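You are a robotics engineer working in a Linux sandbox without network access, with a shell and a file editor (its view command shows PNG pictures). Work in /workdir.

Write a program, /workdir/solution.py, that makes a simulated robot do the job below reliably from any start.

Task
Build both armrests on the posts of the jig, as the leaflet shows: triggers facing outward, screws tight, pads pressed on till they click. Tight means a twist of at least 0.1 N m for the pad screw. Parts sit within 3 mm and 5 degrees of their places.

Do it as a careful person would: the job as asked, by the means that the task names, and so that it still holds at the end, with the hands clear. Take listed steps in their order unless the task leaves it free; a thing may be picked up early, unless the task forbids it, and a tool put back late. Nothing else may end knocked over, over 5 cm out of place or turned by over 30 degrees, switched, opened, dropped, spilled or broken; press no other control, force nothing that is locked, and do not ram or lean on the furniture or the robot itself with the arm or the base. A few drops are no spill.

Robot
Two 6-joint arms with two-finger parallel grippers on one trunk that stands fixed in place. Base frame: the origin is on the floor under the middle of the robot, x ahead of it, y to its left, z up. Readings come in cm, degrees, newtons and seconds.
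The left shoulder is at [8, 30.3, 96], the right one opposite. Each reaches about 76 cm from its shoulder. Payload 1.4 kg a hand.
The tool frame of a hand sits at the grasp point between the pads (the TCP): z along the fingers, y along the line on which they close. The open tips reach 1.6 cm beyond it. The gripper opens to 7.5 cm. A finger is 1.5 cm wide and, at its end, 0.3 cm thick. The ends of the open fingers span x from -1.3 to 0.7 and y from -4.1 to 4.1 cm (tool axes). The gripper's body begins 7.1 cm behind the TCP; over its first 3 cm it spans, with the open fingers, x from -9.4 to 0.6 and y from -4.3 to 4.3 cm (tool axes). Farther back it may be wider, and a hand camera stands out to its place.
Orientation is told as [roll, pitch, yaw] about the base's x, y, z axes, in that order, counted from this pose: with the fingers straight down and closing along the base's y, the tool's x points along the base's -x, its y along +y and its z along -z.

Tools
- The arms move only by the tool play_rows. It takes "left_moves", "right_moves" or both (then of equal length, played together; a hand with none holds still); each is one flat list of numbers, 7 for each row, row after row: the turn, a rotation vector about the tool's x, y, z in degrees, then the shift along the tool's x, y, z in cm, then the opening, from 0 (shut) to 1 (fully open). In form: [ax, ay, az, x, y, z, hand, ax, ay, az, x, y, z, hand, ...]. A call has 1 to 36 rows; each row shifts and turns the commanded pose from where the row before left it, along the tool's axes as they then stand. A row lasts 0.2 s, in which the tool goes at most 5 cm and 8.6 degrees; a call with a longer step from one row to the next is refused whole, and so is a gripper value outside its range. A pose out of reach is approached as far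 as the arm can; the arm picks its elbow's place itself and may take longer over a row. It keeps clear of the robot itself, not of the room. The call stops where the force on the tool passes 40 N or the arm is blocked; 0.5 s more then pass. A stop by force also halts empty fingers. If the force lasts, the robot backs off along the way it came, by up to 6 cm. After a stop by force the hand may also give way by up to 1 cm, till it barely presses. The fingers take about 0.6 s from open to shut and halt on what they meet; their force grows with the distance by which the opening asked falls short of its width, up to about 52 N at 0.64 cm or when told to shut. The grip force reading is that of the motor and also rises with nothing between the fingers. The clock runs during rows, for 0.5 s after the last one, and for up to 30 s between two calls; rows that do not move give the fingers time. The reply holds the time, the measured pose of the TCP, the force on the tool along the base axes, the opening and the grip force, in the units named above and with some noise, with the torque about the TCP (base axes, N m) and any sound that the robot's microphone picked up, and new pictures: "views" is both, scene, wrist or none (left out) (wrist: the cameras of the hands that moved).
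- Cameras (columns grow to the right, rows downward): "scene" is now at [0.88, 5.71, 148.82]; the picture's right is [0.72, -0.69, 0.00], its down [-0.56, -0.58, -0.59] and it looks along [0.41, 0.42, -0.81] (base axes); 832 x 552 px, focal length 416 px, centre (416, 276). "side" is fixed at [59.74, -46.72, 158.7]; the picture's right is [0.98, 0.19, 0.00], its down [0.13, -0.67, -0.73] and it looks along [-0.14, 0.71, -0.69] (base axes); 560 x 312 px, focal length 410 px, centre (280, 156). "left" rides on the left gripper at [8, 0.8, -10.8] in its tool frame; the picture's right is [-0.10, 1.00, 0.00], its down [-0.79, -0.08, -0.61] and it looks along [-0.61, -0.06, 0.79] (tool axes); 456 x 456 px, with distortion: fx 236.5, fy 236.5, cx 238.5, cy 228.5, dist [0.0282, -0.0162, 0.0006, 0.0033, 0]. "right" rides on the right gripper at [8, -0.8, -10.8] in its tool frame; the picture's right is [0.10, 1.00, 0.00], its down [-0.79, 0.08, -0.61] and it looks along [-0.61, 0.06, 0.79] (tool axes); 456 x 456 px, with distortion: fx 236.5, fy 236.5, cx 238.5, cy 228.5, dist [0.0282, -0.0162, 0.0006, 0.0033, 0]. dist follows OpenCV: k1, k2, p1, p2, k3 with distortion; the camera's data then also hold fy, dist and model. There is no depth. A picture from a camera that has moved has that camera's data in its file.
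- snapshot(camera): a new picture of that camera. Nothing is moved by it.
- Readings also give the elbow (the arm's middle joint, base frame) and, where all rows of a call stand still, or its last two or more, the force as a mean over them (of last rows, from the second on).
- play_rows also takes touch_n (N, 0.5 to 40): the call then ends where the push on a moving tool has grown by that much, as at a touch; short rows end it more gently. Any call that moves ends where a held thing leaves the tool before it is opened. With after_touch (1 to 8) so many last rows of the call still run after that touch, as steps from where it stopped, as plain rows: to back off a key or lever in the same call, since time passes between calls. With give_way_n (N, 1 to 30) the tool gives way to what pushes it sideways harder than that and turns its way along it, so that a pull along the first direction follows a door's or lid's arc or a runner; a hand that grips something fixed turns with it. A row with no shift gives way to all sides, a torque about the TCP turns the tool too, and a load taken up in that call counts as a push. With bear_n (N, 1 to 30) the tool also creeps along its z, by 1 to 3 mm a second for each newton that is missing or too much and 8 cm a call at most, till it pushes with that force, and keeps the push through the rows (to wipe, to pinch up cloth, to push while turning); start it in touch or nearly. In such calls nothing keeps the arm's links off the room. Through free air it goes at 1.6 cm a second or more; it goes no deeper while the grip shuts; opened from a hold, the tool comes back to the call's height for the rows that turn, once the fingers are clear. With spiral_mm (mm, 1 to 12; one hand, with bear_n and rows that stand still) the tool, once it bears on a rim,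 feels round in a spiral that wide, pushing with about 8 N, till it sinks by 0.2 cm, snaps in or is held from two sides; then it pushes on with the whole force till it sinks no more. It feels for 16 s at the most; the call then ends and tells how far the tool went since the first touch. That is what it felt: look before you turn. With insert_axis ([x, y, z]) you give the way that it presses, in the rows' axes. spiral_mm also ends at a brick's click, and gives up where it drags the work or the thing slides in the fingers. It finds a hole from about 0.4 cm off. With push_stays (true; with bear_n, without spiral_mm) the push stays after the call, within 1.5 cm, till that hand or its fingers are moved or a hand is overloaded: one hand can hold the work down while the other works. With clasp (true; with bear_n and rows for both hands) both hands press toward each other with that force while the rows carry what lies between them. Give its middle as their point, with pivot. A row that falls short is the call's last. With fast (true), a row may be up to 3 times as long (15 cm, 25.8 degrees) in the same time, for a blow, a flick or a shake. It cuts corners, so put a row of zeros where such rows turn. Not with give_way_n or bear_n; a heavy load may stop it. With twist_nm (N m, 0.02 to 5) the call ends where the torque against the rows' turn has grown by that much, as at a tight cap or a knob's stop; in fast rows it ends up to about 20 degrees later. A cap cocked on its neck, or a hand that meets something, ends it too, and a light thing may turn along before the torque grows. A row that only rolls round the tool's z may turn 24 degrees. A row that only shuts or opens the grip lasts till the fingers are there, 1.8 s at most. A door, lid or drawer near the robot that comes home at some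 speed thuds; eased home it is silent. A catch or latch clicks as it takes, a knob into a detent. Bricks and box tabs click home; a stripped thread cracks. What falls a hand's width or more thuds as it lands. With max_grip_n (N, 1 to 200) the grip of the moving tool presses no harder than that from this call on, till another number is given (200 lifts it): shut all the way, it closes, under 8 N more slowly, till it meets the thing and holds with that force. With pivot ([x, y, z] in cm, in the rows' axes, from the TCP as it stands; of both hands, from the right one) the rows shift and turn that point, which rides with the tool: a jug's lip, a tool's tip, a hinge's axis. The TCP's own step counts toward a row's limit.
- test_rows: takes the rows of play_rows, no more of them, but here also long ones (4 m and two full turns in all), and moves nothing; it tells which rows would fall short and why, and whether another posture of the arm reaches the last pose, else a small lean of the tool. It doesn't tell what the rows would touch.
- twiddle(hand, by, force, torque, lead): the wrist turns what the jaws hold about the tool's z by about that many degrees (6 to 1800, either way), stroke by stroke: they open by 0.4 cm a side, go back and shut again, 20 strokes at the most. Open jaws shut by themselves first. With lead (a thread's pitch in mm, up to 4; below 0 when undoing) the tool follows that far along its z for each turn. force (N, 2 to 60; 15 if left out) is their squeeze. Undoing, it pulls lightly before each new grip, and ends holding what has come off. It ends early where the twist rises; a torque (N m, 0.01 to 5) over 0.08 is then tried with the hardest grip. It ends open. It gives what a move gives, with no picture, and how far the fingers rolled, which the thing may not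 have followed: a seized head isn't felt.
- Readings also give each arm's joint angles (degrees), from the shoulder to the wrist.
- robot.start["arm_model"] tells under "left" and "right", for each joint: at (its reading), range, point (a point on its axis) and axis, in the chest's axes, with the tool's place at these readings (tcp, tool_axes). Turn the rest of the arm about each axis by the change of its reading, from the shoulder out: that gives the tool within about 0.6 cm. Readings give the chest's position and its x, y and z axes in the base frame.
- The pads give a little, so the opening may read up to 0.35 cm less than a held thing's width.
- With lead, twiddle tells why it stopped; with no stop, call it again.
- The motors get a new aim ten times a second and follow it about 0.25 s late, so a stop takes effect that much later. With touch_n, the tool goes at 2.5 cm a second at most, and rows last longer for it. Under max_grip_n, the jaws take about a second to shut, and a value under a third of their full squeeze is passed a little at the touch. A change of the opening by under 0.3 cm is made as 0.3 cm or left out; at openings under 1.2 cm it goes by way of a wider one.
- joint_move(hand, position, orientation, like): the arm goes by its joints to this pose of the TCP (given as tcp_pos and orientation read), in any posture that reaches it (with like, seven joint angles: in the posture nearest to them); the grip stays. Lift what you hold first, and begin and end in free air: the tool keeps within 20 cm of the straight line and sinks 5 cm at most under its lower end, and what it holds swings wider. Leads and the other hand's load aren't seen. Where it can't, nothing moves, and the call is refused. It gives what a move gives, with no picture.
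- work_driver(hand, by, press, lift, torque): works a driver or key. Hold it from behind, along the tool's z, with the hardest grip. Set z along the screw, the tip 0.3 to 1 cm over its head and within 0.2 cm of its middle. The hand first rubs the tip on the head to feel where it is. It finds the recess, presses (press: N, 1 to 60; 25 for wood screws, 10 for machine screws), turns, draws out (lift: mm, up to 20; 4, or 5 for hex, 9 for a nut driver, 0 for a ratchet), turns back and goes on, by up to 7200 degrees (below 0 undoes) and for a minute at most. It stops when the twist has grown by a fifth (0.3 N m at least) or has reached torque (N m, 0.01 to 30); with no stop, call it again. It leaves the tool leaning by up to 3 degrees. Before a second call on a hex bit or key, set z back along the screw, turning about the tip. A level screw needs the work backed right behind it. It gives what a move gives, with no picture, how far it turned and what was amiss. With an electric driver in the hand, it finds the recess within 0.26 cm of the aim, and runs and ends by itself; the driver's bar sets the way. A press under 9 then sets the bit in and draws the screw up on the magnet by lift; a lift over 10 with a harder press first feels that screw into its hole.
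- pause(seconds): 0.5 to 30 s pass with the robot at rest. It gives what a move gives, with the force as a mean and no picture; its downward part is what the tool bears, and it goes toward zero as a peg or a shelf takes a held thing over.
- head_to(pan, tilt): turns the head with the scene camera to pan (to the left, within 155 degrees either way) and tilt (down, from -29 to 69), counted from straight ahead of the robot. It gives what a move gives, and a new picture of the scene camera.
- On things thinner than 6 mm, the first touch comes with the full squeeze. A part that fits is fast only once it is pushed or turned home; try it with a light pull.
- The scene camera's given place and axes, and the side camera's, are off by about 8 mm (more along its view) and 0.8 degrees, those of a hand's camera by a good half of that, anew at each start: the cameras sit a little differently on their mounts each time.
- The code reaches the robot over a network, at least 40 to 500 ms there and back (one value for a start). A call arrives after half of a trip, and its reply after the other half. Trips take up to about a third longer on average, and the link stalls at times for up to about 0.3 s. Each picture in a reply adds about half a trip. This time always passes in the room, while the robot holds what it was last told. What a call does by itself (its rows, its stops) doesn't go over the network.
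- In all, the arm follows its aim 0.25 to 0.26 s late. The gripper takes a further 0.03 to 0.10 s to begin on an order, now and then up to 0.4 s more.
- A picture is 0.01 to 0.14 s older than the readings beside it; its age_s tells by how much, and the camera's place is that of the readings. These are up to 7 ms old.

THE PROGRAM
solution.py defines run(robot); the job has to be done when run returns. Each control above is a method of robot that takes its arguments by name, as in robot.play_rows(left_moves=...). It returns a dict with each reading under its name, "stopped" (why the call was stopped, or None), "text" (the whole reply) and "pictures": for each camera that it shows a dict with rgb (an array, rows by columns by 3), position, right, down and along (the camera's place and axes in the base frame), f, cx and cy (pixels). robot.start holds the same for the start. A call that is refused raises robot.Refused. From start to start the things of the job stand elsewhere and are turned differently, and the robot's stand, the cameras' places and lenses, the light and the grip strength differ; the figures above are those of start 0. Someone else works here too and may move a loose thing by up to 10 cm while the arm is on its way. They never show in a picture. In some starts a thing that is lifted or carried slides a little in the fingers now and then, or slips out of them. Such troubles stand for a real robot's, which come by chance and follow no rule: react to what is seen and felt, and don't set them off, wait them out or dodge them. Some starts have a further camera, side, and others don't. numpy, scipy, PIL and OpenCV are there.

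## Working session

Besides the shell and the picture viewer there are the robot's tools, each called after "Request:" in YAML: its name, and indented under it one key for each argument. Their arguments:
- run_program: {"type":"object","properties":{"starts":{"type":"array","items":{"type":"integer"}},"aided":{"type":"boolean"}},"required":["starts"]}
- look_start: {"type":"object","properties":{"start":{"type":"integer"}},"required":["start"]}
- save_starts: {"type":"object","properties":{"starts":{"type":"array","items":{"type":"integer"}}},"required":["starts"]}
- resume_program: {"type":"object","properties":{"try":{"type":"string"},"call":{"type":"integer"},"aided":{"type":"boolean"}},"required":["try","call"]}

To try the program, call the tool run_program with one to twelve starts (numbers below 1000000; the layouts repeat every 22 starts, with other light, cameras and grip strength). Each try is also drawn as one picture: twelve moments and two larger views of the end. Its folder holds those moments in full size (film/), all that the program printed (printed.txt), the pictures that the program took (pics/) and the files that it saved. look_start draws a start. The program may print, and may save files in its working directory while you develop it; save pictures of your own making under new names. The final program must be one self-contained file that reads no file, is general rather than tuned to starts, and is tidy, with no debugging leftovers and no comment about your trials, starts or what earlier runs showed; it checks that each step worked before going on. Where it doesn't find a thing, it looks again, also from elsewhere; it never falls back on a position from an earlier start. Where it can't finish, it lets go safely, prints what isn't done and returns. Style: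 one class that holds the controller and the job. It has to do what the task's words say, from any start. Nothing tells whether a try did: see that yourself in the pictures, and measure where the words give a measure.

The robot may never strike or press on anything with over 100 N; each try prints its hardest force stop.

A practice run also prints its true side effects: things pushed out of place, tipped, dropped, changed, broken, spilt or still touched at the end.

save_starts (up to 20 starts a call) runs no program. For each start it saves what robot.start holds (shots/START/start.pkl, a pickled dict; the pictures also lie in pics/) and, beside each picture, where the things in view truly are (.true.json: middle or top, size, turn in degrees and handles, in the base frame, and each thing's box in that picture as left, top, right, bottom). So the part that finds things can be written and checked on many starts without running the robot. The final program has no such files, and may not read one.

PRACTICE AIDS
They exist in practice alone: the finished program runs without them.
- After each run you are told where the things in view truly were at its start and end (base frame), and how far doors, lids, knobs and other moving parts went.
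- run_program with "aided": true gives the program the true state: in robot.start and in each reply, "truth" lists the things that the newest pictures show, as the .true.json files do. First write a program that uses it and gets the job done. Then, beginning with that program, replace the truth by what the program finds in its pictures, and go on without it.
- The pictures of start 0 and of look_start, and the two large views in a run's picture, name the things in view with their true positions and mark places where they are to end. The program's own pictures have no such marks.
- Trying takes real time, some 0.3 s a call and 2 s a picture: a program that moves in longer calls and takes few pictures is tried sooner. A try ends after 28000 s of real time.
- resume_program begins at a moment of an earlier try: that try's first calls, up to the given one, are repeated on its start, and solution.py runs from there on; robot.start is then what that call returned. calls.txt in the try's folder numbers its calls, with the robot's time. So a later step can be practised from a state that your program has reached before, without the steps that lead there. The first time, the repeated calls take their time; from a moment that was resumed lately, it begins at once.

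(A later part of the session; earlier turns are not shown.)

```bash
cd /workdir; cat src/e_plan.py src/f_job.py | cut -c1-200 | tail -n +331; cat devb.py full.py nt.sh ed.py
```

```text
        cost, arm, tool, force = min(options, key=first)
        self.note('press', cost, arm.name, inverse(arm, tool), force)
        self.park(self.other(arm))
        self.travel(arm, shift(z=2.5) @ tool)
        self.jaws(arm, 0, 20)
        self.line(arm, shift(z=-0.2) @ tool, learn=0)
        for newtons in (18, 22, 26, 30, 34, 38):
            self.bear(arm, inverse(arm, tool), point, 5)
            self.lean(arm, tool, point, newtons * force, 4, 2)
            self.note('  pressed', newtons, apply(self.tool(arm), point) - top, self.reply[arm.name + '_wrist_force'])
            self.lean(arm, tool, point, [0, 0, -3], 3, 0)
            if self.heard('snap'):
                break
        self.line(arm, shift(z=2.5) @ tool, learn=0)
        if not self.heard('snap'):
            raise Trouble('the pad did not click')

    def heard(self, word):
        return any(word in sound for sound in self.sounds)

    def insert(self, arm, seat, release):
        """Put the held part into its seat and let go of it."""
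        thing, self.sounds = arm.held, []
        if thing.kind == 'pad':
            self.seat_pad(arm, seat)
        else:
            self.enter(arm, seat)
        if thing.kind == 'column':
            self.slide_down(arm, seat)
        elif thing.kind == 'plate':
            self.lay_plate(arm, seat)
        elif thing.kind != 'pad' and self.miss(arm, seat)[2] > release + 0.1:
            self.probe(arm, self.tip(arm), self.miss(arm, seat)[2] - release, 0)
        self.note('down', self.miss(arm, seat))
        self.release(arm, [0, 0, 3.5])
        thing.pose, thing.loose = seat.host.pose @ shift(z=seat.part.stand) @ seat.offset, False
        share = self.inspect(thing, arm)
        self.note('INSERTED', thing.kind, share, self.misfit(thing, seat))
        found = to_step(inv(seat.host.pose @ seat.offset) @ thing.pose)
        thing.pose = thing.usual = seat.host.pose @ seat.offset @ from_step(found * [1, 1, 0, 0, 0, 1] * (thing.kind in ('trigger', 'plate'))) @ shift(z=seat.part.stand)
        seat.post.parts[seat.name] = thing

    def misfit(self, thing, seat):
        """How far the marks of a part lie beside their places at the most, and how far over them."""
        marks = PARTS[thing.kind].marks
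        misses = apply(inv(seat.host.pose) @ thing.pose, marks) - apply(seat.offset, marks)
        return np.array([norm(misses[:, :2]).max(), misses[:, 2].max()])

    def inspect(self, thing, arm):
        """Find where a part has come to rest on the jig; returns how much of its outline is seen there."""
        views = self.views(arm, self.other(arm))
        part = loosened(thing.kind, thing.pose, [0.3, 0.3, 0.5, 4, 4, 4], thing.pose @ shift(*PARTS[thing.kind].middle))
        fixed = [t for t in self.things if not t.loose and t.kind in ('jig', 'column', 'trigger', 'plate') and t is not thing]
        others = [part] + [t for t in self.things if t is not thing]
        results = fit([(view, item) for item in [part] + fixed for view in views], others, (5, 4, 3, 2, 2), 3)[:2]
        self.note('inspected', results, part.parent.step, pictures=[(view, [part]) for view in views])
        thing.pose = world(part)
        return results[:, 0] @ results[:, 1] / max(results[:, 0].sum(), 1)

    def seats(self, kind, post, hole=0):
        """The poses in which a part may go onto a post; hole tells a screw's place along the column's top."""
        height, yaws = SEATS[kind]
        if kind == 'column':
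            host, offsets = self.jig, [shift(0, 7 * post.side, height) @ rot(Z, 90 * post.side)]
        else:
            host = {**post.plan, **post.parts}['plate' if kind == 'pad' else 'column']
            offsets = [shift(1.35 * (kind == 'trigger'), hole, height) @ rot(Z, yaw) for yaw in yaws]
        return [Record(post=post, name=hole or kind, part=PARTS[kind], host=host, offset=offset) for offset in offsets]

    def open_seats(self, kind):
        """The seats that a part of this kind may take next. Of a post's screws the far one comes first, so no hand passes over one."""
        seats = []
        for post in self.posts:
            for name in [name for name in (holes(post) if kind == 'screw' else [kind]) if name not in post.parts][:1]:
                seats += self.seats(kind, post, name if kind == 'screw' else 0)
        return seats

    # ------------------------------------------------------------ the driver

    def draw_driver(self, screws):
        """Take the driver from its holder, with the arm and the grasp that reach all screws; each is a list of seats."""
        grasps = GRASPS['driver']

        def costs(arm):
            return self.put_costs(arm, self.driver, [self.driver.pose], grasps, 7.5)[0] + sum(
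                self.put_costs(arm, self.driver, [seat.host.pose @ seat.offset for seat in seats], grasps, 2.5).min(0) for seats in screws)

        cost, arm, grasp = min(((cost, arm, grasp.pose) for arm in self.arms.values() for cost, grasp in zip(costs(arm), grasps)), key=first)
        if not np.isfinite(cost):
            raise Trouble('no grasp of the driver reaches all screws')
        self.park(self.other(arm))
        arm.opening = FULL_OPENING
        view = self.go_and_look(arm, self.driver.pose @ grasp @ shift(z=-6))
        foot = body('block', self.holder.pose, sigma=[0.6, 0.6, 0.05, 0.1, 0.1, 2])
        pair = [body('driver', DRIVER_STOWED, foot), body('holder', np.eye(4), foot)]
        results = fit([(view, item) for item in pair], pair, (6, 4, 3, 2, 2), 10)
        self.note('driver', cost, results, foot.step, view.hand.step, pictures=[(view, pair[::-1])])
        if results[0, 1] < 0.5:
            raise Trouble('the driver is not in its holder')
        self.driver.pose, self.holder.pose = map(world, pair)
        self.holder.usual = self.holder.pose
        self.trust(arm, view.hand)
        goal = self.driver.pose @ grasp
        self.line(arm, goal)
        self.settle(arm, goal, FINGERTIPS, -0.15, 0.15, 0.08)
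        self.jaws(arm, 0)
        start, arm.aim = self.tool(arm), arm.read.copy()
        arm.held, arm.grip, arm.grip_width = self.driver, inv(start) @ self.driver.pose, grasps[0].width
        self.note('gripped', to_step(inv(goal) @ start), arm.width)
        self.check_grip(arm)
        for rise in range(1, 9):
            self.line(arm, shift(z=rise) @ start, learn=0)
            self.note('  drawn', rise, to_step(inv(self.holder.pose) @ self.driver.pose), self.reply[arm.name + '_wrist_force'])
            if self.tool(arm)[2, 3] < start[2, 3] + rise - 2.5:
                raise Trouble('the driver sticks in its holder')
        return arm

    def set_bit(self, arm, seat):
        """Put the bit into a screw's recess."""
        self.approach(arm, seat)
        for aside in SEARCH:
            self.hover(arm, seat, seat.part.mouth, aside, lowest=0.2)
            height = self.miss(arm, seat)[2]
            self.probe(arm, self.tip(arm), height - seat.part.stand + 0.15, height - seat.part.entry - 0.1)
            self.measure(arm, seat.host)
            miss = self.miss(arm, seat)
            self.note('bit', miss)
            if norm(miss[:2] - aside) < 0.17 and miss[2] < seat.part.mouth - 0.16:
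                return
            self.hoist(arm, self.tip(arm), seat.part.entry + 0.5 - miss[2])
        raise Trouble('the bit does not find the screw')

    def run_screw(self, arm, seat):
        """Press the driver on till its clutch clicks; returns whether the screw is tight."""
        q = inverse(arm, shift(z=-self.miss(arm, seat)[2] / 2) @ self.tool(arm))
        force, heights, twists, self.sounds = 11.5, [], [], []
        self.bear(arm, q, self.tip(arm), 6)
        while self.bear(arm, q, self.tip(arm), force)['stopped'] and force > 8:
            force -= 1
        for _ in range(30):
            reply = self.call('pause', seconds=2)
            heights.append(self.miss(arm, seat)[2])
            twists.append(reply[arm.name + '_moment'][2])
            self.note('  run', force, self.miss(arm, seat), twists[-1], reply[arm.name + '_wrist_force'])
            if self.heard('click') or len(heights) > 4 and heights[-5] - heights[-1] < 0.04:
                break
        twisted = self.heard('click') or np.mean(twists[-3:]) - min(twists) > 0.25
        self.bear(arm, q, self.tip(arm), 3)
        # The twist that is left in the bit wedges it in the recess.
        centre = apply(self.tool(arm), self.tip(arm))
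        unwound = shift(*centre) @ rot(Z, 8) @ shift(*-centre) @ self.tool(arm)
        self.line(arm, unwound, learn=0, push=(self.tip(arm), [0, 0, -3]))
        self.measure(arm, seat.host)
        miss = self.miss(arm, seat)
        self.note('run', twisted, miss, self.reply[arm.name + '_moment'])
        for turn in (0, 5, -5, 10):
            self.line(arm, shift(z=2.5) @ shift(*centre) @ rot(Z, turn) @ shift(*-centre) @ unwound, learn=0)
            self.note('  out', self.miss(arm, seat))
            if self.miss(arm, seat)[2] > miss[2] + 1.2:
                return twisted and miss[2] < 0.2 and norm(miss[:2]) < 0.25
        raise Trouble('the bit sticks in the screw')

    def slide_down(self, arm, seat):
        """Let the held part slide down its guide till it stops."""
        for _ in range(12):
            height = self.miss(arm, seat)[2]
            self.line(arm, self.over(arm, seat, max(height - 1, -0.2)), step=0.3, learn=0.3 * (height > 1), push=(self.tip(arm), [0, 0, -0.5]))
            self.note('  slid', self.miss(arm, seat), self.reply[arm.name + '_wrist_force'])
            if self.miss(arm, seat)[2] > height - 0.05:
                return

    def stow_driver(self, arm):
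        seat = Record(part=PARTS['driver'], host=self.holder, offset=DRIVER_STOWED)
        self.enter(arm, seat)
        self.slide_down(arm, seat)
        self.note('stowed', self.miss(arm, seat))
        arm.held = None
        self.jaws(arm, FULL_OPENING)
        self.line(arm, self.tool(arm) @ shift(z=-6), learn=0)
        self.driver.pose = self.holder.pose @ DRIVER_STOWED
import pickle,sys,glob,os,traceback,time
SRC=''.join(open(f).read() for f in sorted(glob.glob('/workdir/src/*.py')))
open('/tmp/SRC.py','w').write(SRC)
exec(compile(SRC,'/tmp/SRC.py','exec'))
np.set_printoptions(precision=2,suppress=True,linewidth=220)
KIND={'arm column':'column','height trigger':'trigger','trigger spring':'spring','pad plate':'plate','pad screw':'screw','arm pad':'pad','electric cross screwdriver':'driver'}
def overlay(view,items,others=None,box=None,sc=2,gam=.75):
    rgb=np.clip(view.rgb,0,255)
    if box is None: box=(0,0,rgb.shape[1],rgb.shape[0])
    x0,y0,x1,y1=box
    im=cv2.warpAffine(rgb,np.array([[sc,0,-x0*sc],[0,sc,-y0*sc]],float),(int((x1-x0)*sc),int((y1-y0)*sc)),flags=cv2.INTER_CUBIC)
    im=(255*(np.clip(im[...,::-1],0,255)/255.)**gam).astype(np.uint8).copy()
    for it in items:
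        p,n,uv,_=outline_points(view,it,items if others is None else others)
        for u,nn in zip((uv-[x0,y0])*sc,n): cv2.circle(im,tuple(int(x) for x in np.round(u*16)),10,(255,255,0),-1,cv2.LINE_AA,4)
    return im
def around(view,p,half): 
    u=project(view,np.array(p,float));return (u[0]-half,u[1]-half,u[0]+half,u[1]+half)
def fmt(a):
    if isinstance(a,np.ndarray): return '['+' '.join('%.2f'%x if abs(x)<10 else '%.0f'%x for x in a.ravel())+']'
    return '%.2f'%a if isinstance(a,(float,np.floating)) else str(a)
class Dev(ArmrestBuilder):
    def __init__(s,robot,state=None):
        s.log=[('start',{},dict(robot.start),{})];s.marks=[];s.out=open('notes.txt','w',buffering=1);s.t0=time.time()
        if state is None: s.n=0;super().__init__(robot)
        else: vars(s).update(pickle.load(open(state,'rb')));s.sounds=[];s.robot=robot;s.reply=robot.start;s.log*=s.n+1;[vars(a).setdefault('lens',make_view(pickle.load(open('/workdir/shots/14/start.pkl','rb'))['pictures'][a.name],None,[])) for a in s.arms.values()];[vars(a).setdefault('friction',np.ones(6)) for a in s.arms.values()]
    def checkpoint(s,tag):
        s.when=s.reply['time_s'];s.truths(tag)
        pickle.dump({k:v for k,v in vars(s).items() if k not in('robot','log','marks','out','t0','reply')},open('state_%s.pkl'%tag,'wb'));s.note('CHECKPOINT',tag,'t=%.0f real=%.0f'%(s.reply['time_s'],time.time()-s.t0))
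    def note(s,*a,pictures=()):
        print(s.n,*map(fmt,a),file=s.out)
        for k,(v,items) in enumerate(pictures):
            it=[i for i in items if i.kind not in('jig','finger')][-1] if any(i.kind not in('jig','finger') for i in items) else items[0]
            c=apply(world(it),PARTS[it.kind].marks[0] if it.kind in PARTS else [0,0,0]);half=dict(pad=170,plate=130,column=130,driver=90,trigger=70).get(it.kind,48)
            cv2.imwrite('o%03d_%s_%d.jpg'%(s.n,a[0].split()[0],k),overlay(v,items,box=around(v,c,half),sc=230/half,gam=.7),[1,92])
    def call(s,control,**k):
        d=super().call(control,**k);s.n+=1
        s.log.append((control,k,dict(d),{h:dict(q=s.joints(a),aim=a.aim.copy(),read=a.read.copy(),slack=a.slack.copy(),width=a.width,mount=a.mount,held=a.held and a.held.kind,grip=a.grip,base=a.base,offset=a.offset) for h,a in s.arms.items()}))
        if d.get('truth') and d.get('pictures'): s.seen_truth={(t['name'],tuple(t['centre'])):t for t in d['truth'] if t['name'] in KIND}
        extra=[l for l in d['text'].split('\n') if 'sound' in l.lower() or 'click' in l.lower() or 'heard' in l.lower()]
        if d.get('stopped') or extra: s.note('!! stopped',d.get('stopped'),extra)
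        return d
    def play(s,arm,aims,**k):
        d=super().play(arm,aims,**k);s.log[-1][3][arm.name]['aim']=arm.aim.copy();return d
    def truths(s,tag):
        T=[t for t in getattr(s,'seen_truth',{}).values()]
        s.note('  truth',' '.join('%s(%.1f %.1f %.1f y%s t%s)'%(KIND[t['name']][:3],*t['centre'],t.get('yaw') and int(t['yaw']),t.get('tilt')) for t in T if t['centre'][2]>79.5 and KIND[t['name']]!='driver' or t.get('tilt',0)>4 and KIND[t['name']]!='screw'))
    def mark(s,*tag): s.marks.append((len(s.log)-1,*tag))
    def save(s): pickle.dump(s.log,open('log.pkl','wb'));s.note('END t=%.0f real=%.0f cpu=%.0f'%(s.reply['time_s'],time.time()-s.t0,time.process_time()))
    def tell(s,kind,near,cam='scene'):
        d=s.call('snapshot',camera=cam)
        T=[t for t in d.get('truth',[]) if KIND.get(t['name'])==kind and norm(np.array(t['centre'][:2])-near[:2])<9]
        s.note('TRUTH',kind,[(t['centre'],t.get('yaw'),t.get('tilt'),{k:v for k,v in t.items() if k not in('name','centre','size','yaw','tilt','foot_top_z')}) for t in T]);return T
from devb import *
import json
def run(robot):
    state=None
    if robot.start['time_s']>1:
        state=json.load(open('/workdir/resume.json'))
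        if isinstance(state,list): state=min(state,key=lambda f:abs(pickle.load(open(f,'rb')).get('when',0)-robot.start['time_s']))
    D=Dev(robot,state)
    try: D.build();D.note('DONE')
    except Exception: D.note('FAILED',traceback.format_exc()[-700:])
    finally: D.save()
#!/bin/bash
# nt.sh run [grep -v pattern] [width]
d=$(ls -d runs/$1* | tail -1); grep -vE "${2:-^$}" $d/notes.txt | cut -c1-${3:-170}
def sub(p,a,b):
    p='/workdir/src/'+p;s=open(p).read();assert a in s,(p,a);open(p,'w').write(s.replace(a,b))
def between(p,a,b,new):
    p='/workdir/src/'+p;s=open(p).read();i=s.index(a);j=s.index(b,i) if b else len(s);open(p,'w').write(s[:i]+new+s[j:])
```

```bash
cd /workdir; cat src/b1_shapes.py src/c_motion.py | cut -c1-200
```

```text
# ---------------------------------------------------------------- what the arms must keep clear of

# Boxes (x0, x1, y0, y1, z0, z1) in the frame of each kind of thing.
BOXES = {
    'jig': [(-6, 6, -12.5, 12.5, 0, 1.5), (-4, 4, -1.2, 1.2, 0, 2.7), (-2.2, 2.2, -7.9, 7.9, 0, 2),
            (-1.8, 1.8, 6.1, 7.9, 0, 9.5), (-1.8, 1.8, -7.9, -6.1, 0, 9.5), (-14, -11, -8, 8, 0, 1.55)],
    'column': [(-1.6, 1.6, -2.5, 2.5, 0, 6), (-1.9, 1.9, -4.8, 4.8, 6, 8.4)],
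    'trigger': [(-2.45, 2.45, -1.2, 1.2, 0, 1.55)],
    'spring': [(-0.55, 0.55, -0.55, 0.55, 0, 1.9)],
    'plate': [(-2, 2, -7, 7, 0, 0.2), (-2, -1.75, -7, 7, 0, 1.1), (1.75, 2, -7, 7, 0, 1.1)],
    'screw': [(-0.5, 0.5, -0.5, 0.5, 0, 0.4), (-0.27, 0.27, -0.27, 0.27, -1.4, 0)],
    'pad': [(-2.8, 2.8, -10, 10, 0, 2.8)],
    'driver': [(-2.1, 2.1, -2.1, 2.1, 11.4, 22), (-3, 1.4, -1.4, 1.4, 8.6, 11.4), (-0.3, 0.3, -0.3, 0.3, 0, 8.6)],
    'holder': [(-3.3, 3.7, -13.7, 5.2, 0, 7.1), (-1.7, 1.7, -10.2, -6.8, 7.1, 19.8)],
    'block': [(-1, 1, -1, 1, -1, 1)],
}


# In the frame of the jig: where parts may lie, and the leaflet, the wall and the next bench.
WORKING_AREA = np.array([[-40, -52], [22, 56]])
SURROUNDINGS = [(16, 40, -8, 45, 0, 28), (25, 40, -100, 100, 0, 60), (-60, 40, 58, 100, 0, 24)]
STEPS = ['column', 'trigger', 'spring', 'plate', 'screw', 'pad']
FINGERTIPS = [0.1, 0, 1.1]
SEARCH = [(0, 0)] * 3 + [(r * np.cos(a), r * np.sin(a)) for r, a in zip(0.04 * np.sqrt(np.arange(2, 16)), 2.4 * np.arange(14))]
DRIVER_STOWED = shift(z=0.6)


def box_beads(boxes, spacing=1.2):
    points = []
    for box in np.reshape(boxes, (-1, 3, 2)):
        axes = [np.linspace(a, b, int(2 + (b - a) / spacing)) for a, b in box]
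        grid = np.array(list(itertools.product(*axes)))
        points.append(grid[((grid == box[:, 0]) | (grid == box[:, 1])).sum(1) >= 2])
    points = np.vstack(points)
    return np.c_[points, np.zeros(len(points))]


class Trouble(Exception):
    """A step did not work."""


class Missing(Trouble):
    """A part is nowhere to be seen."""


SCREW_LYING = shift(z=0.48) @ rot(Y, 78)

# The ways in which a part can lie on the table, the usual one first, and the turn after which it looks the same.
RESTS = {
    'column': [(np.eye(4), 180)],
    'trigger': [(np.eye(4), 180)],
    'spring': [(np.eye(4), 1)],
    'plate': [(np.eye(4), 180)],
    'screw': [(shift(x=0.4) @ SCREW_LYING, 360), (shift(z=0.44) @ rot(Y, 180), 1)],
    'pad': [(np.eye(4), 180)],
}


def facts(count, middle, marks, entry, mouth=None, stand=0, aim=0.05, turn=1.2, weight=0, squeeze=30, distance=19):
    """What is known of a kind of part.

    marks: the points that must come to their places, the leading one first
    entry, mouth, stand: heights over its seat at which it can first touch, meets its hole, and comes to rest
    aim, turn: how truly it has to be held there (cm, degrees)
    weight, squeeze: in newtons
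    distance: from how far a hand's camera sees it best"""
    mouth = mouth or entry
    return Record(**locals())


PARTS = {
    'column': facts(2, [0, 0, 5], [[0, 0, 0], [0, 0, 3]], 6.0, aim=0.07, weight=0.8, squeeze=200, distance=25),
    'trigger': facts(2, [0, 0, 0.7], [[-1.35, 0, 0], [-2.4, 0, 0], [0.5, 0, 0]], 1.62, aim=0.045, turn=0.8),
    'spring': facts(2, [0, 0, 0.9], [[0, 0, 0], [0, 0, 0.5]], 1.03, turn=5, squeeze=20),
    'plate': facts(2, [0, 0, 0.3], [[0, 0, 0.2], [0, 3.6, 0.2], [0, -3.6, 0.2]], 0.77, turn=0.5, weight=0.6, squeeze=40, distance=22),
    'screw': facts(4, [0, 0, -0.4], [[0, 0, -1.4], [0, 0, -0.8]], 1.4, 1.17, 0.68, turn=5, distance=18),
    'pad': facts(2, [0, 0, 1.3], [[0, 0, 0], [0, 7, 0], [0, -7, 0]], 1.1, aim=0.04, turn=0.3, weight=1.0, squeeze=40, distance=28),
    'driver': facts(1, [0, 0, 15], [[0, 0, 0], [0, 0, 4]], 6.5, 6.1, aim=0.1, turn=3, weight=4.0, squeeze=200, distance=26),
    'bit': facts(0, [0, 0, 15], [[0, 0, 0], [0, 0, 4]], 0.93, stand=0.62, aim=0.06, turn=5),
    'holder': facts(0, [0, 0, 7], [[0, 0, 7]], 0),
}

# Height of each part's seat over the foot of the column (of a column: over the table), and the turns in which it fits there.
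SEATS = {'column': (3.5, [0]), 'trigger': (6.85, [0]), 'spring': (7.35, range(0, 360, 30)), 'plate': (8.4, [0, 180]),
         'screw': (8.6, range(0, 360, 10)), 'bit': (8.79, range(0, 360, 10)), 'pad': (0, [0, 180])}


def holes(post):
    """The places of the far and the near screw along the top of a post's column."""
    return -3.6 * post.side, 3.6 * post.side


def grasp(pose, width, cost=0.0, release=0.0, twists=(), approach=None):
    """A tool pose in the frame of a part.

    width: what the fingers meet
    release: how far over its seat they let go of the part
    twists: turns about the upright, in degrees, with which the fingers may also close; the part then turns into line
    approach: the tool's pose at the pick, if the part is to be let go in another"""
    return Record(pose=pose, approach=pose if approach is None else approach, width=width, opening=width + 0.9, cost=cost, release=release, twists=twists)


def screw_grasp(heading, tilt):
    head = apply(SCREW_LYING, [0, 0, 0.16])[0]
    return inv(SCREW_LYING) @ pinch(head + 0.1 * np.cos(np.radians(heading)) * np.sin(np.radians(tilt)), 0, 0.06, heading, tilt)


TILTS, STEEP_TILTS, ACROSS, ALL_ROUND = np.arange(-32, 51, 4.0), np.arange(-30, 66, 5.0), (90, -90), range(-180, 180, 15)

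# Grasps with which a part can be put into its seat.
GRASPS = {
    'column': [grasp(pinch(0, y, 6.3, h, t), 3.8, 0.2 * (y * h > 0)) for y in (-2, 2) for h in ACROSS for t in TILTS],
    'trigger': [grasp(pinch(0, 0, 0.6, h, t), 4.9, release=1.15) for h in ACROSS for t in TILTS],
    'spring': [grasp(pinch(0, 0, 1.1, h, t), 1.2, release=0.4) for h in ALL_ROUND[::2] for t in TILTS[::2]],
    'plate': [grasp(pinch(0, y, 0.2, h, t), 4.0, 0.3 * abs(y)) for y in (-2, 0, 2) for h in ACROSS for t in TILTS],
    'screw': [grasp(screw_grasp(h, t), 0.95, release=0.78) for h in (0, 180) for t in np.arange(-48, 43, 3.0)],
    'pad': [grasp(pinch(0, y, 0.8, h, t), 5.4, 0.3 * abs(y)) for y in (-3, 0, 3) for h in ACROSS for t in TILTS],
    'driver': [grasp(pinch(0, 0, 11.7, 0, t), 4.2) for t in np.arange(56, 89, 2.0)],
}

# Grasps that only bring a part from an awkward place or pose to a better one on the table.
ROUGH_GRASPS = {
    'column': [grasp(pinch(0, y, 6.3, h, t), 3.8, 0.1 * abs(y), twists=(0, -15, 15, -30, 30, -40, 40))
               for y in (-3.3, -2, 2, 3.3) for h in ACROSS for t in STEEP_TILTS],
    'trigger': [grasp(pinch(x, 0, 0.3, h, t), width, twists=(0, -15, 15, -30, 30))
                for x, h, width in ((-1.35, 0, 2.4), (-1.35, 180, 2.4), (0, 90, 4.9), (0, -90, 4.9)) for t in STEEP_TILTS],
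    'spring': [grasp(pinch(0, 0, 0.7, 0, t), 1.2, twists=ALL_ROUND) for t in STEEP_TILTS],
    'plate': [grasp(pinch(0, y, 0.15, h, t), 4.0, 0.08 * abs(y), twists=(0, -15, 15, -25, 25, -35, 35))
              for y in (-6, -3, 0, 3, 6) for h in ACROSS for t in STEEP_TILTS],
    'screw': [grasp(inv(RESTS['screw'][0][0]) @ pinch(0.25, 0, 0.06, 0, t), 0.95, twists=ALL_ROUND) for t in STEEP_TILTS]
             + [grasp(inv(RESTS['screw'][0][0]) @ pinch(0, 0, 0.6, 0, t - 62), 0.5, twists=ALL_ROUND,
                      approach=inv(RESTS['screw'][1][0]) @ pinch(0, 0, 0.95, 0, t)) for t in (38, 46, 54)],
    'pad': [grasp(pinch(0, y, 0.5, h, t), 5.4, 0.08 * abs(y), twists=(0, -12, 12, -22, 22))
            for y in (-7, -5, -2.5, 0, 2.5, 5, 7) for h in ACROSS for t in STEEP_TILTS],
}


def twisted_grasps(thing):
    """The rough grasps of a thing as it lies, each with all its twists."""
    for rough in ROUGH_GRASPS[thing.kind]:
        tool = thing.pose @ rough.approach
        tips = apply(tool, FINGERTIPS)
        if abs(tool[2, 1]) < 0.1 and tool[2, 2] < -0.3:
            for twist in rough.twists:
                angle = np.radians(abs(twist))
                if thing.kind in SHINY:
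                    span, cost = rough.width + 0.9 * (thing.kind == 'screw') * np.sin(angle), 0.3 * np.sin(angle)
                else:
                    span, cost = min(rough.width / np.cos(angle) + 1.6 * np.tan(angle), FULL_OPENING - 0.9), 1.4 * angle
                yield Record(**{**vars(rough), 'opening': round(span + 0.9, 1), 'cost': rough.cost + cost,
                                'approach': inv(thing.pose) @ shift(*tips) @ rot(Z, twist) @ shift(*-tips) @ tool})

class ArmrestBuilder:
    def __init__(self, robot):
        self.robot = robot
        self.random = np.random.default_rng(0)
        self.reply = robot.start
        self.things, self.sounds, self.posts, self.driver = [], [], [], None
        self.arms = {name: Record(name=name, side=side, nominal=Record(side=side, base=shift(6, 30 * side, 96)),
                                  base=shift(6, 30 * side, 96), offset=np.zeros(6), backlash=BACKLASH,
                                  slack=np.zeros(6), load=np.zeros(6), friction=np.ones(6), read=None, held=None, grip=None,
                                  opening=min(robot.start[name + '_opening'], FULL_OPENING))
                     for name, side in SIDES.items()}
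        self.take_readings(robot.start)
        for arm in self.arms.values():
            arm.aim, arm.usual_base = arm.read.copy(), arm.base
            arm.lens = make_view(robot.start['pictures'][arm.name], None, [])
            arm.mount = arm.given_mount = inv(arm.read_pose) @ picture_pose(robot.start['pictures'][arm.name])

    # ------------------------------------------------------------ readings

    def call(self, control, **arguments):
        reply = getattr(self.robot, control)(**arguments)
        if 'left_tcp_pos' in reply:
            self.take_readings(reply)
        self.sounds += [line for line in reply['text'].split('\n') if line.startswith('heard')]
        return reply

    def take_readings(self, reply):
        self.reply = reply
        for arm in self.arms.values():
            roll, pitch, yaw = reply[arm.name + '_orientation']
            arm.read_pose = shift(*reply[arm.name + '_tcp_pos']) @ rot(Z, yaw) @ rot(Y, pitch) @ rot(X, roll) @ FINGERS_DOWN
            coarse = np.delete(reply[arm.name + '_joint angles'], 2)
            weights = np.array([6, 6, 6, 1, 1, 1])
            misses = to_step(inv(forward(arm.nominal, coarse + NUDGES)) @ arm.read_pose) * weights
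            slope = (misses[0] - misses[1:]).T / NUDGES.max()
            read = coarse + np.linalg.solve(slope.T @ slope + np.eye(6), slope.T @ misses[0])
            if arm.read is not None:
                arm.slack = np.clip(arm.slack - (read - arm.read), -arm.backlash, arm.backlash)
            arm.read = read
            arm.width = reply[arm.name + '_opening']
            if arm.held:
                arm.held.pose = self.tool(arm) @ arm.grip

    def joints(self, arm):
        return arm.read + arm.offset + arm.slack

    def tool(self, arm):
        return forward(arm, self.joints(arm))

    def other(self, arm):
        return self.arms['right' if arm.name == 'left' else 'left']

    # ------------------------------------------------------------ collisions

    def obstacles(self, ignore=()):
        frames, halves = [], []
        for thing in self.things:
            if not any(thing is t for t in ignore):
                for box in np.reshape(getattr(thing, 'boxes', None) or BOXES[thing.kind], (-1, 3, 2)):
                    frames.append(inv(thing.pose @ shift(*box.mean(1))))
                    halves.append((box[:, 1] - box[:, 0]) / 2)
        return frames, halves

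    def body(self, arm, q, opening):
        """Spheres on the hand, and spheres on the links of the arm."""
        poses = link_poses(arm, q)
        links = np.concatenate([place_beads(pose, spheres) for pose, spheres in zip(poses, ARM)], -2)
        return place_beads(poses[3], hand_beads(opening)), links

    def clearance(self, arm, q, opening=None, ignore=(), table=True, load=True, partner=True):
        """Gap between the arm at joint angles q (..., 6) and everything else."""
        hand, links = self.body(arm, q, arm.width if opening is None else opening)
        if arm.held and load:
            hand = np.concatenate([hand, place_beads(forward(arm, q) @ arm.grip, box_beads(BOXES[arm.held.kind]))], -2)
        spheres = np.concatenate([hand, links], -2)
        gap = box_gap(spheres, *self.obstacles([arm.held, *ignore]))
        bulky = spheres if table else spheres[..., 2 * len(FINGER):2 * len(FINGER) + len(PALM), :]
        gap = np.minimum(gap, (bulky[..., 2] - bulky[..., 3]).min(-1) - TABLE)
        gap = np.minimum(gap, box_gap(hand, [shift(4, 0, -60)], [np.array([18, 38, 41])]))
        if partner:
            theirs = self.outline(self.other(arm), self.joints(self.other(arm)))
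            ours = self.outline(arm, q)[..., None, :]
            gap = np.minimum(gap, (norm(ours[..., :3] - theirs[:, :3]) - ours[..., 3] - theirs[:, 3]).min((-1, -2)))
        return gap

    def outline(self, arm, q):
        """A few large spheres round a whole arm, to keep the two arms apart."""
        poses = link_poses(arm, q)
        hand = np.array([[0, 0, 0, 3], [-1.5, 0, -3.5, 4.5], [-2, 0, -7, 6], [-7, 0, -7, 6], [-4.4, 0, -13, 4.5],
                         [3, 0, -12, 2.5], [8.7, 0, -12, 3]])
        return np.concatenate([place_beads(pose, spheres) for pose, spheres in zip(poses, ARM + [hand])], -2)

    # ------------------------------------------------------------ moving

    def play(self, arm, aims, hold=0, **options):
        """Send commanded joint angles to the arm as rows; returns the last reply."""
        rows, last = [], arm.aim
        for aim in aims:
            for count in itertools.count(1):
                poses = forward(arm.nominal, np.linspace(last, aim, count + 1))
                steps = to_step(inv(poses[:-1]) @ poses[1:])
                if norm(steps[:, :3]).max() < 4.8 and norm(steps[:, 3:]).max() < 8.4:
                    break
            rows += [[*step[3:], *step[:3]] for step in steps]
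            last = aim
        rows += [[0] * 6] * hold
        for first in range(0, len(rows), 36):
            moves = [float(v) for row in rows[first:first + 36] for v in (*row, arm.opening / FULL_OPENING)]
            extra = {k: v for k, v in options.items() if k != 'views' or first + 36 >= len(rows)}
            reply = self.call('play_rows', **{arm.name + '_moves': moves}, **extra)
            if reply['stopped'] or 'out of reach' in reply['text']:
                arm.aim, arm.load = arm.read.copy(), np.zeros(6)
                reply['stopped'] = reply['stopped'] or 'out of reach'
                return reply
        arm.aim = np.array(last)
        return reply

    def lead(self, arm, q, push=None):
        """How far the command has to lie beyond the joints to bear what is held, and for a push: a point of the tool and its force."""
        torques = joint_torques(arm, q, *push) if push else np.zeros(6)
        if arm.held:
            part = PARTS[arm.held.kind]
            torques += joint_torques(arm, q, apply(arm.grip, part.middle), [0, 0, part.weight])
        return torques / STIFFNESS

    def bear(self, arm, q, point, force):
        """With the joints at q, push down at a point of the tool. The push lasts till the next move."""
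        arm.load = self.lead(arm, q, (point, [0, 0, -force]))
        return self.play(arm, [q - arm.offset + arm.load])

    def lean(self, arm, goal, point, force, rows=5, stay=5):
        """Ease toward a tool pose against whatever is touched, with a force at a point of the tool and a slight tremor."""
        q = inverse(arm, goal)
        if joint_room(q) < -3:
            raise Trouble('a pose is out of reach')
        arm.load = self.lead(arm, q, (point, force))
        aims = np.linspace(arm.aim, q - arm.offset + arm.load, rows + 1)
        aims = [*aims[1:], *[aims[-1]] * stay]
        sizes = ([0.75] * len(aims) + TREMOR)[-len(aims):]
        return self.play(arm, [aim + (-1) ** k * sizes[k] * WRIST for k, aim in enumerate(aims)])

    def drive(self, arm, path, learn=0.8, shake=True, push=None, widen=0.5, **options):
        """Move through true joint angles. The large joints are led by their friction; a slight tremor frees the wrist of its own."""
        aims, last, way, shaken = [], self.joints(arm), np.zeros(6), WRIST & shake
        rest = arm.read + np.clip(arm.aim - arm.load - arm.read, -0.5, 0.5)
        for q in path:
            moving = (abs(q - last) > 0.03) | shaken
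            way, last = np.where(moving, np.copysign(1, q - last), way), np.where(moving, q, last)
            arm.load = self.lead(arm, last, push)
            friction = arm.friction * (FRICTION_PLAY + FRICTION_BY_REACH * norm((forward(arm, last) - arm.base)[:2, 3]))
            slack_aim = np.where(way == 0, rest, last - arm.offset + way * arm.backlash) + arm.load
            aims.append(slack_aim + way * friction * ~shaken)
        aims += [aims[-1]] * 2 + [slack_aim] * (len(TREMOR) - 3 if shake else 1)
        sizes = [0.75] * (len(aims) - len(TREMOR)) + TREMOR
        reply = self.play(arm, [aim + (-1) ** k * sizes[k] * shaken for k, aim in enumerate(aims)], **options)
        arm.last_move = Record(way=way * (not reply['stopped']), goal=last, friction=friction)
        self.learn(arm, learn, widen)
        return reply

    def learn(self, arm, share=0.8, widen=0.5):
        """Make up for a share of the last move's miss from now on; widen is the part of it that is put down to friction."""
        move = arm.last_move
        short = share * move.way * (move.goal - self.joints(arm))
        wider = np.clip(arm.friction * (1 + widen * ~WRIST * short / move.friction), 0.7, 1.4) / arm.friction
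        arm.friction = arm.friction * wider
        arm.aim = arm.aim - move.way * (short - (wider - 1) * move.friction)

    def line_joints(self, arm, goal, start=None, step=1.0):
        start = self.tool(arm) if start is None else start
        turn = to_step(inv(start) @ goal)
        count = int(1 + max(norm(turn[:3]) / step, norm(turn[3:]) / (3 * step)))
        return inverse(arm, np.array([start @ from_step(turn * k / count) for k in range(1, count + 1)]))

    def line(self, arm, goal, step=1.0, **options):
        path = self.line_joints(arm, goal, step=step)
        if joint_room(path).min() < -3:
            raise Trouble('a straight move is out of reach')
        return self.drive(arm, path, **options)

    def route(self, arm, goal):
        """Joint angles of a free way to goal, from two trees that grow toward each other."""
        start = self.joints(arm)
        opening = max(arm.opening, arm.width)
        ends = self.clearance(arm, np.array([start, goal]), opening)

        def free(a, b):
            q = np.linspace(a, b, int(2 + abs(b - a) @ [0.8, 0.8, 0.6, 0.3, 0.25, 0.15] / 1.5))
            tips = forward(arm, np.vstack([q, start, goal]))[:, :3, 3]
            need = np.minimum(ends[0] - 0.1 + 0.25 * norm(tips[:-2] - tips[-2]), ends[1] - 0.1 + 0.25 * norm(tips[:-2] - tips[-1]))
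            return (self.clearance(arm, q, opening) >= np.minimum(need, 2.5)).all()

        def raised(q):
            for rise in ([0, -6, -2, 4, 0, 0], [0, -12, 2, 6, 0, 0], [0, -22, 10, 10, 0, 0]):
                yield np.clip(q + rise, LIMITS[:, 0], LIMITS[:, 1])

        if free(start, goal):
            return [goal]
        for a, b in zip(raised(start), raised(goal)):
            if free(start, a) and free(a, b) and free(b, goal):
                return [a, b, goal]
        trees = [[[start]], [[goal]]]
        for attempt in range(600):
            near, far = trees[attempt % 2], trees[1 - attempt % 2]
            wish = start + (goal - start) * self.random.random() + self.random.normal([0, -10, 0, 0, 0, 0], [15, 20, 20, 25, 20, 30])
            branch = min(near, key=lambda way: norm(way[-1] - wish))
            node = branch[-1] + (wish - branch[-1]) * min(1, self.random.uniform(8, 45) / norm(wish - branch[-1]))
            if joint_room(node) > 0 and free(branch[-1], node):
                near.append(branch + [node])
                facing = min(far, key=lambda way: norm(way[-1] - node))
                if free(node, facing[-1]):
                    way = (near[-1] + facing[::-1])[::-1 if attempt % 2 else 1]
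                    k = 0
                    while k < len(way) - 2:
                        if free(way[k], way[k + 2]):
                            del way[k + 1]
                        else:
                            k += 1
                    return way[1:]
        raise Trouble('no free way for the %s arm' % arm.name)

    def travel(self, arm, goal, **options):
        """Go through free air to joint angles or to a tool pose."""
        arm.base = arm.usual_base
        goal = inverse(arm, goal) if goal.ndim == 2 else goal
        if joint_room(goal) < -3:
            raise Trouble('a pose is out of reach')
        way = self.route(arm, goal)
        before = way[-2] if len(way) > 1 else self.joints(arm)
        ease = goal + (before - goal) * min(1, 2 / (norm(before - goal) + 1e-6))
        reply = self.drive(arm, way[:-1] + [ease, goal], learn=1, shake=False, widen=0, **options)
        if reply['stopped']:
            raise Trouble('the %s arm was stopped: %s' % (arm.name, reply['stopped']))
        return reply

    def shoulder_arc(self, arm, point):
        """The way that a point of the tool goes for each degree of the shoulder joint."""
        spots = apply(forward(arm, self.joints(arm) + NUDGES[[0, 2]]), point)
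        return (spots[1] - spots[0]) / NUDGES.max()

    def settle(self, arm, goal, point, low, high, tolerance=0.05, tries=10, turn=1.2):
        """Hold a point of the tool between two heights over its place at the goal pose, so that the shoulder joint alone lowers it there."""
        arc = self.shoulder_arc(arm, point)
        wanted = apply(goal, point) + (low + high) / 2 * arc / arc[2]
        tolerances = np.array([tolerance, tolerance, (high - low) / 2, 1.2, 1.2, turn])

        def error(q):
            pose = forward(arm, q)
            miss = wanted - apply(pose, point)
            lean = Rotation.from_matrix(goal[:3, :3] @ pose[:3, :3].T).as_rotvec(degrees=True)
            return np.r_[miss[:2] - miss[2] * arc[:2] / arc[2], miss[2], lean] / tolerances

        for _ in range(tries):
            q = self.joints(arm)
            miss = error(q)
            self.note('  settle', miss * tolerances, q)
            if abs(miss).max() < 1:
                return True
            slope = np.array([miss - error(q + nudge) for nudge in NUDGES[1:]]).T / NUDGES.max()
            for large in ([], [0], [2], [0, 2], [1], [0, 1], [1, 2], [0, 1, 2]):
                used, change = large + [3, 4, 5], np.zeros(6)
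                change[used] = np.linalg.solve(slope[:, used].T @ slope[:, used] + 0.05 * np.eye(len(used)), slope[:, used].T @ miss)
                if abs(miss - slope @ change).max() < (0.5 if large else 0.9):
                    break
            self.drive(arm, [q + change])
        return abs(error(self.joints(arm))).max() < 1

    def dip(self, arm, point, depth):
        """Lower a point of the tool with the shoulder joint alone; returns how far it went."""
        before, turn = apply(self.tool(arm), point)[2], -depth / self.shoulder_arc(arm, point)[2]
        self.drive(arm, self.joints(arm) + np.outer([0.33, 0.67, 1], [0, turn, 0, 0, 0, 0]), learn=0, shake=False)
        return before - apply(self.tool(arm), point)[2]

    def probe(self, arm, point, depth, clear):
        """Lower a point of the tool by depth, or till it rests on something and the wrist yields. The first part of the way is clear."""
        sunk, extra, wrist = 0, 0, arm.read[3]
        for _ in range(7):
            sunk += self.dip(arm, point, depth - sunk + extra)
            self.note('  probe', depth, sunk, extra, arm.read[3] - wrist, arm.friction[1])
            if extra == 0 and not clear < sunk < depth:
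                self.learn(arm)
            else:
                extra += 0.2
            if sunk > depth - 0.1 or extra > 0.9 or sunk > clear and abs(arm.read[3] - wrist) > 0.22:
                return

    def hoist(self, arm, point, height):
        for _ in range(5):
            if height > 0.12:
                height += self.dip(arm, point, -height)
                self.learn(arm)

    def jaws(self, arm, opening, force=200, **options):
        """Open or shut the fingers with the joints at rest."""
        arm.opening = float(np.clip(opening, 0, FULL_OPENING))
        return self.play(arm, [arm.aim], hold=2, max_grip_n=force, **options)
```

```bash
cd /workdir; python3 -c "
from ed import *
sub('d_look.py','sure = kind not in SHINY or distance < 32','sure = bool(kind not in SHINY or distance < 32)')
"; cat solution.py
```

```text
import sys;sys.path.insert(0,'/workdir')
from full import run
```

Request:
run_program:
  starts: [1,7,12]
  aided: true

```text
start 1: the program ran to its end; ended at 3738 s after 1447 calls; force stops 0; side effects: none; picture: runs/053_start1/film.png
truly, at the start (base frame, cm): arm column middle [64.3, 12.9, 78.2], turned -157.0 degrees; height trigger middle [50.9, 15.8, 74.8], turned 174.0 degrees; trigger spring middle [35.8, -6.5, 74.9], turned 57.0 degrees; pad plate middle [44.5, 26.0, 74.5], turned -63.0 degrees; arm column middle [32.7, -29.2, 78.2], turned 54.0 degrees; height trigger middle [35.0, 5.6, 74.8], turned 13.0 degrees; trigger spring middle [47.3, -16.8, 74.9], turned -21.0 degrees; pad plate middle [53.0, -24.6, 74.5], turned 108.0 degrees; pad screw middle [64.0, -23.2, 74.4], turned 13.0 degrees; pad screw middle [37.7, -15.6, 74.4], turned -73.0 degrees; arm pad middle [58.5, 40.8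, 75.4], turned 92.0 degrees; pad screw middle [43.5, 13.0, 74.4], turned 89.0 degrees; pad screw middle [49.9, 11.4, 74.4], turned 55.0 degrees; arm pad middle [45.2, -41.6, 75.4], turned 79.0 degrees; electric cross screwdriver middle [70.0, -18.8, 89.9], turned -90.0 degrees; cross screwdriver middle [70.0, -27.3, 84.1], turned -90.0 degrees
truly, at the end (base frame, cm): arm column middle [55.6, -10.1, 81.7], turned -90.0 degrees; height trigger middle [55.7, 5.3, 85.1], turned 90.0 degrees; trigger spring middle [55.7, 3.9, 85.8], turned 67.0 degrees; pad plate middle [50.8, 18.1, 74.5], turned 106.0 degrees; arm column middle [55.6, 3.9, 81.7], turned 90.0 degrees; height trigger middle [55.5, -11.4, 85.1], turned -91.0 degrees; pad plate middle [55.6, -10.1, 86.4], turned 89.0 degrees; pad screw middle [59.2, -10.1, 86.3], turned -158.0 degrees; pad screw middle [53.5, 17.7, 74.7], turned -135.0 degrees; arm pad middle [58.5, 40.8, 75.4], turned 92.0 degrees; arm pad middle [45.2, -41.6, 75.4], turned 79.0 degrees
truly, parts that move: way bar (green end pushed in: it drives in; red: o slides from -5 (shut) to 5 (open) mm: 5 at the start, 5 to 5 on the way, 5 at the end; electric cross screwdriver shaft turns from 0 (shut) to 360 (open) degrees: 0 at the start, -40621.9 to 0 on the way, -40621.9 at the end
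Trying again: no free way for the left arm
Trying again: no free way for the left arm
Trying again: no free way for the left arm
Trying again: no free way for the left arm
Trying again: no free way for the left arm
Trying again: no free way for the left arm
Trying again: a screw does not come tight
Trying again: a screw does not come tight
Trying again: a screw does not come tight

start 7: the program ran to its end; ended at 3216 s after 1212 calls; force stops 0; side effects: none; picture: runs/053_start7/film.png
truly, at the start (base frame, cm): arm column middle [45.8, 10.3, 78.2], turned -106.0 degrees; height trigger middle [33.4, 2.4, 74.8], turned -93.0 degrees; trigger spring middle [55.2, 11.0, 74.9], turned 106.0 degrees; pad plate middle [55.7, 19.2, 74.5], turned -86.0 degrees; arm column middle [48.7, -23.8, 78.2], turned -83.0 degrees; height trigger middle [29.5, -31.9, 74.8], turned -118.0 degrees; trigger spring middle [45.2, 0.8, 74.9], turned -39.0 degrees; pad plate middle [53.6, -32.7, 74.5], turned -88.0 degrees; pad screw middle [32.0, 25.4, 74.4], turned 139.0 degrees; pad screw middle [57.1, 17.9, 75.1], turned 52.0 degrees; arm pad middle [51.8, 36.2, 75.4], turned 32.0 degrees; pad screw middle [28.7, 10.5, 74.4], turned 135.0 degrees; arm pad middle [55.3, -44.9, 75.4], turned 92.0 degrees; edge strip middle [54.1, -54.0, 74.4], turned -90.0 degrees; back slat middle [55.6, -59.0, 75.4], turned 0.0 degrees; back slat middle [55.6, -64.0, 75.4], turned 0.0 degrees
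truly, at the end (base frame, cm): arm column middle [55.6, -1.0, 81.7], turned 89.0 degrees; height trigger middle [55.6, -16.3, 85.1], turned -90.0 degrees; pad plate middle [55.6, -1.0, 86.4], turned 88.0 degrees; arm column middle [55.6, -15.0, 81.7], turned -90.0 degrees; height trigger middle [55.6, 0.3, 85.1], turned 89.0 degrees; pad plate middle [55.7, -14.9, 86.4], turned -90.0 degrees; arm pad middle [51.8, 36.2, 75.4], turned 32.0 degrees; arm pad middle [55.7, -14.9, 87.3], turned 90.0 degrees
truly, parts that move: electric cross screwdriver shaft turns from 0 (shut) to 360 (open) degrees: 0 at the start, -9653.6 to 0 on the way, -0 at the end; way bar (green end pushed in: it drives in; red: o slides from -5 (shut) to 5 (open) mm: 5 at the start, 5 to 5 on the way, 5 at the end
Trying again: the left arm was stopped: stopped in row 15 (left hand): the held thing left the tool; the commanded pose is now the measured one
Trying again: the pad is no longer where it was
Trying again: the pad is no longer where it was
Trying again: the pad is no longer where it was
Trying again: the pad is no longer where it was
Trying again: the pad is no longer where it was
Trying again: the pad is no longer where it was
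Trying again: the pad is no longer where it was
Trying again: the pad is no longer where it was
Trying again: the pad is no longer where it was
Trying again: the pad is no longer where it was
Trying again: the pad is no longer where it was
Trying again: the pad is no longer where it was
Trying again: the pad is no longer where it was

start 12: the program ran to its end; ended at 2449 s after 905 calls; force stops 0; side effects: ar screw0 is still touched; picture: runs/053_start12/film.png
truly, at the start (base frame, cm): arm column middle [51.2, 33.4, 78.2], turned 56.0 degrees; height trigger middle [49.2, -26.6, 74.8], turned -43.0 degrees; trigger spring middle [51.1, -18.6, 74.9], turned 17.0 degrees; pad plate middle [59.3, 10.5, 74.5], turned -67.0 degrees; arm column middle [41.5, -28.9, 78.2], turned -162.0 degrees; height trigger middle [30.7, -30.3, 74.8], turned -26.0 degrees; pad plate middle [56.0, -37.4, 74.5], turned 74.0 degrees; pad screw middle [47.4, 11.0, 74.4], turned -39.0 degrees; pad screw middle [57.6, -34.8, 74.9], turned 63.0 degrees; arm pad middle [59.2, 21.4, 75.4], turned -94.0 degrees; pad screw middle [38.9, -8.9, 74.4], turned -150.0 degrees; arm pad middle [50.7, -51.3, 75.4], turned -85.0 degrees; short gas lift middle [41.6, 61.5, 84.1], turned -90.0 degrees; plate screw middle [38.5, 71.5, 75.8], turned -90.0 degrees; cross screwdriver middle [60.5, 60.2, 84.1], turned -90.0 degrees; plate screw middle [41.9, 71.5, 75.8], turned -90.0 degrees
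truly, at the end (base frame, cm): arm column middle [60.6, -20.0, 81.7], turned -90.0 degrees; height trigger middle [60.6, -21.4, 85.1], turned -90.0 degrees; pad plate middle [60.8, -5.9, 86.4], turned -92.0 degrees; arm column middle [60.6, -6.0, 81.7], turned 91.0 degrees; height trigger middle [60.6, -4.7, 85.1], turned 91.0 degrees; pad plate middle [60.5, -19.9, 86.4], turned 89.0 degrees; pad screw middle [58.4, -6.5, 90.2], turned 180.0 degrees; arm pad middle [59.2, 21.4, 75.4], turned -94.0 degrees; arm pad middle [50.7, -51.3, 75.4], turned -85.0 degrees; electric cross screwdriver middle [75.0, -28.8, 89.9], turned -90.0 degrees; way bar (green end pushed in: it drives in; red: o middle [74.5, -28.8, 84.8], slid to 0.5 (shut -0.5, open 0.5); electric cross screwdriver shaft middle [75.1, -28.8, 79.5], turned to 0.0 degrees (shut 0.0, open 360.0); leaflet middle [85.1, 6.3, 87.3], turned -100.0 degrees; cross screwdriver middle [75.0, -37.3, 84.1], turned -90.0 degrees
truly, parts that move: way bar (green end pushed in: it drives in; red: o slides from -5 (shut) to 5 (open) mm: 5 at the start, 5 to 5 on the way, 5 at the end; electric cross screwdriver shaft turns from 0 (shut) to 360 (open) degrees: 0 at the start, 0 to 0 on the way, 0 at the end
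Trying again: no free way for the left arm
Trying again: no free way for the left arm
Trying again: the screw does not go in
```

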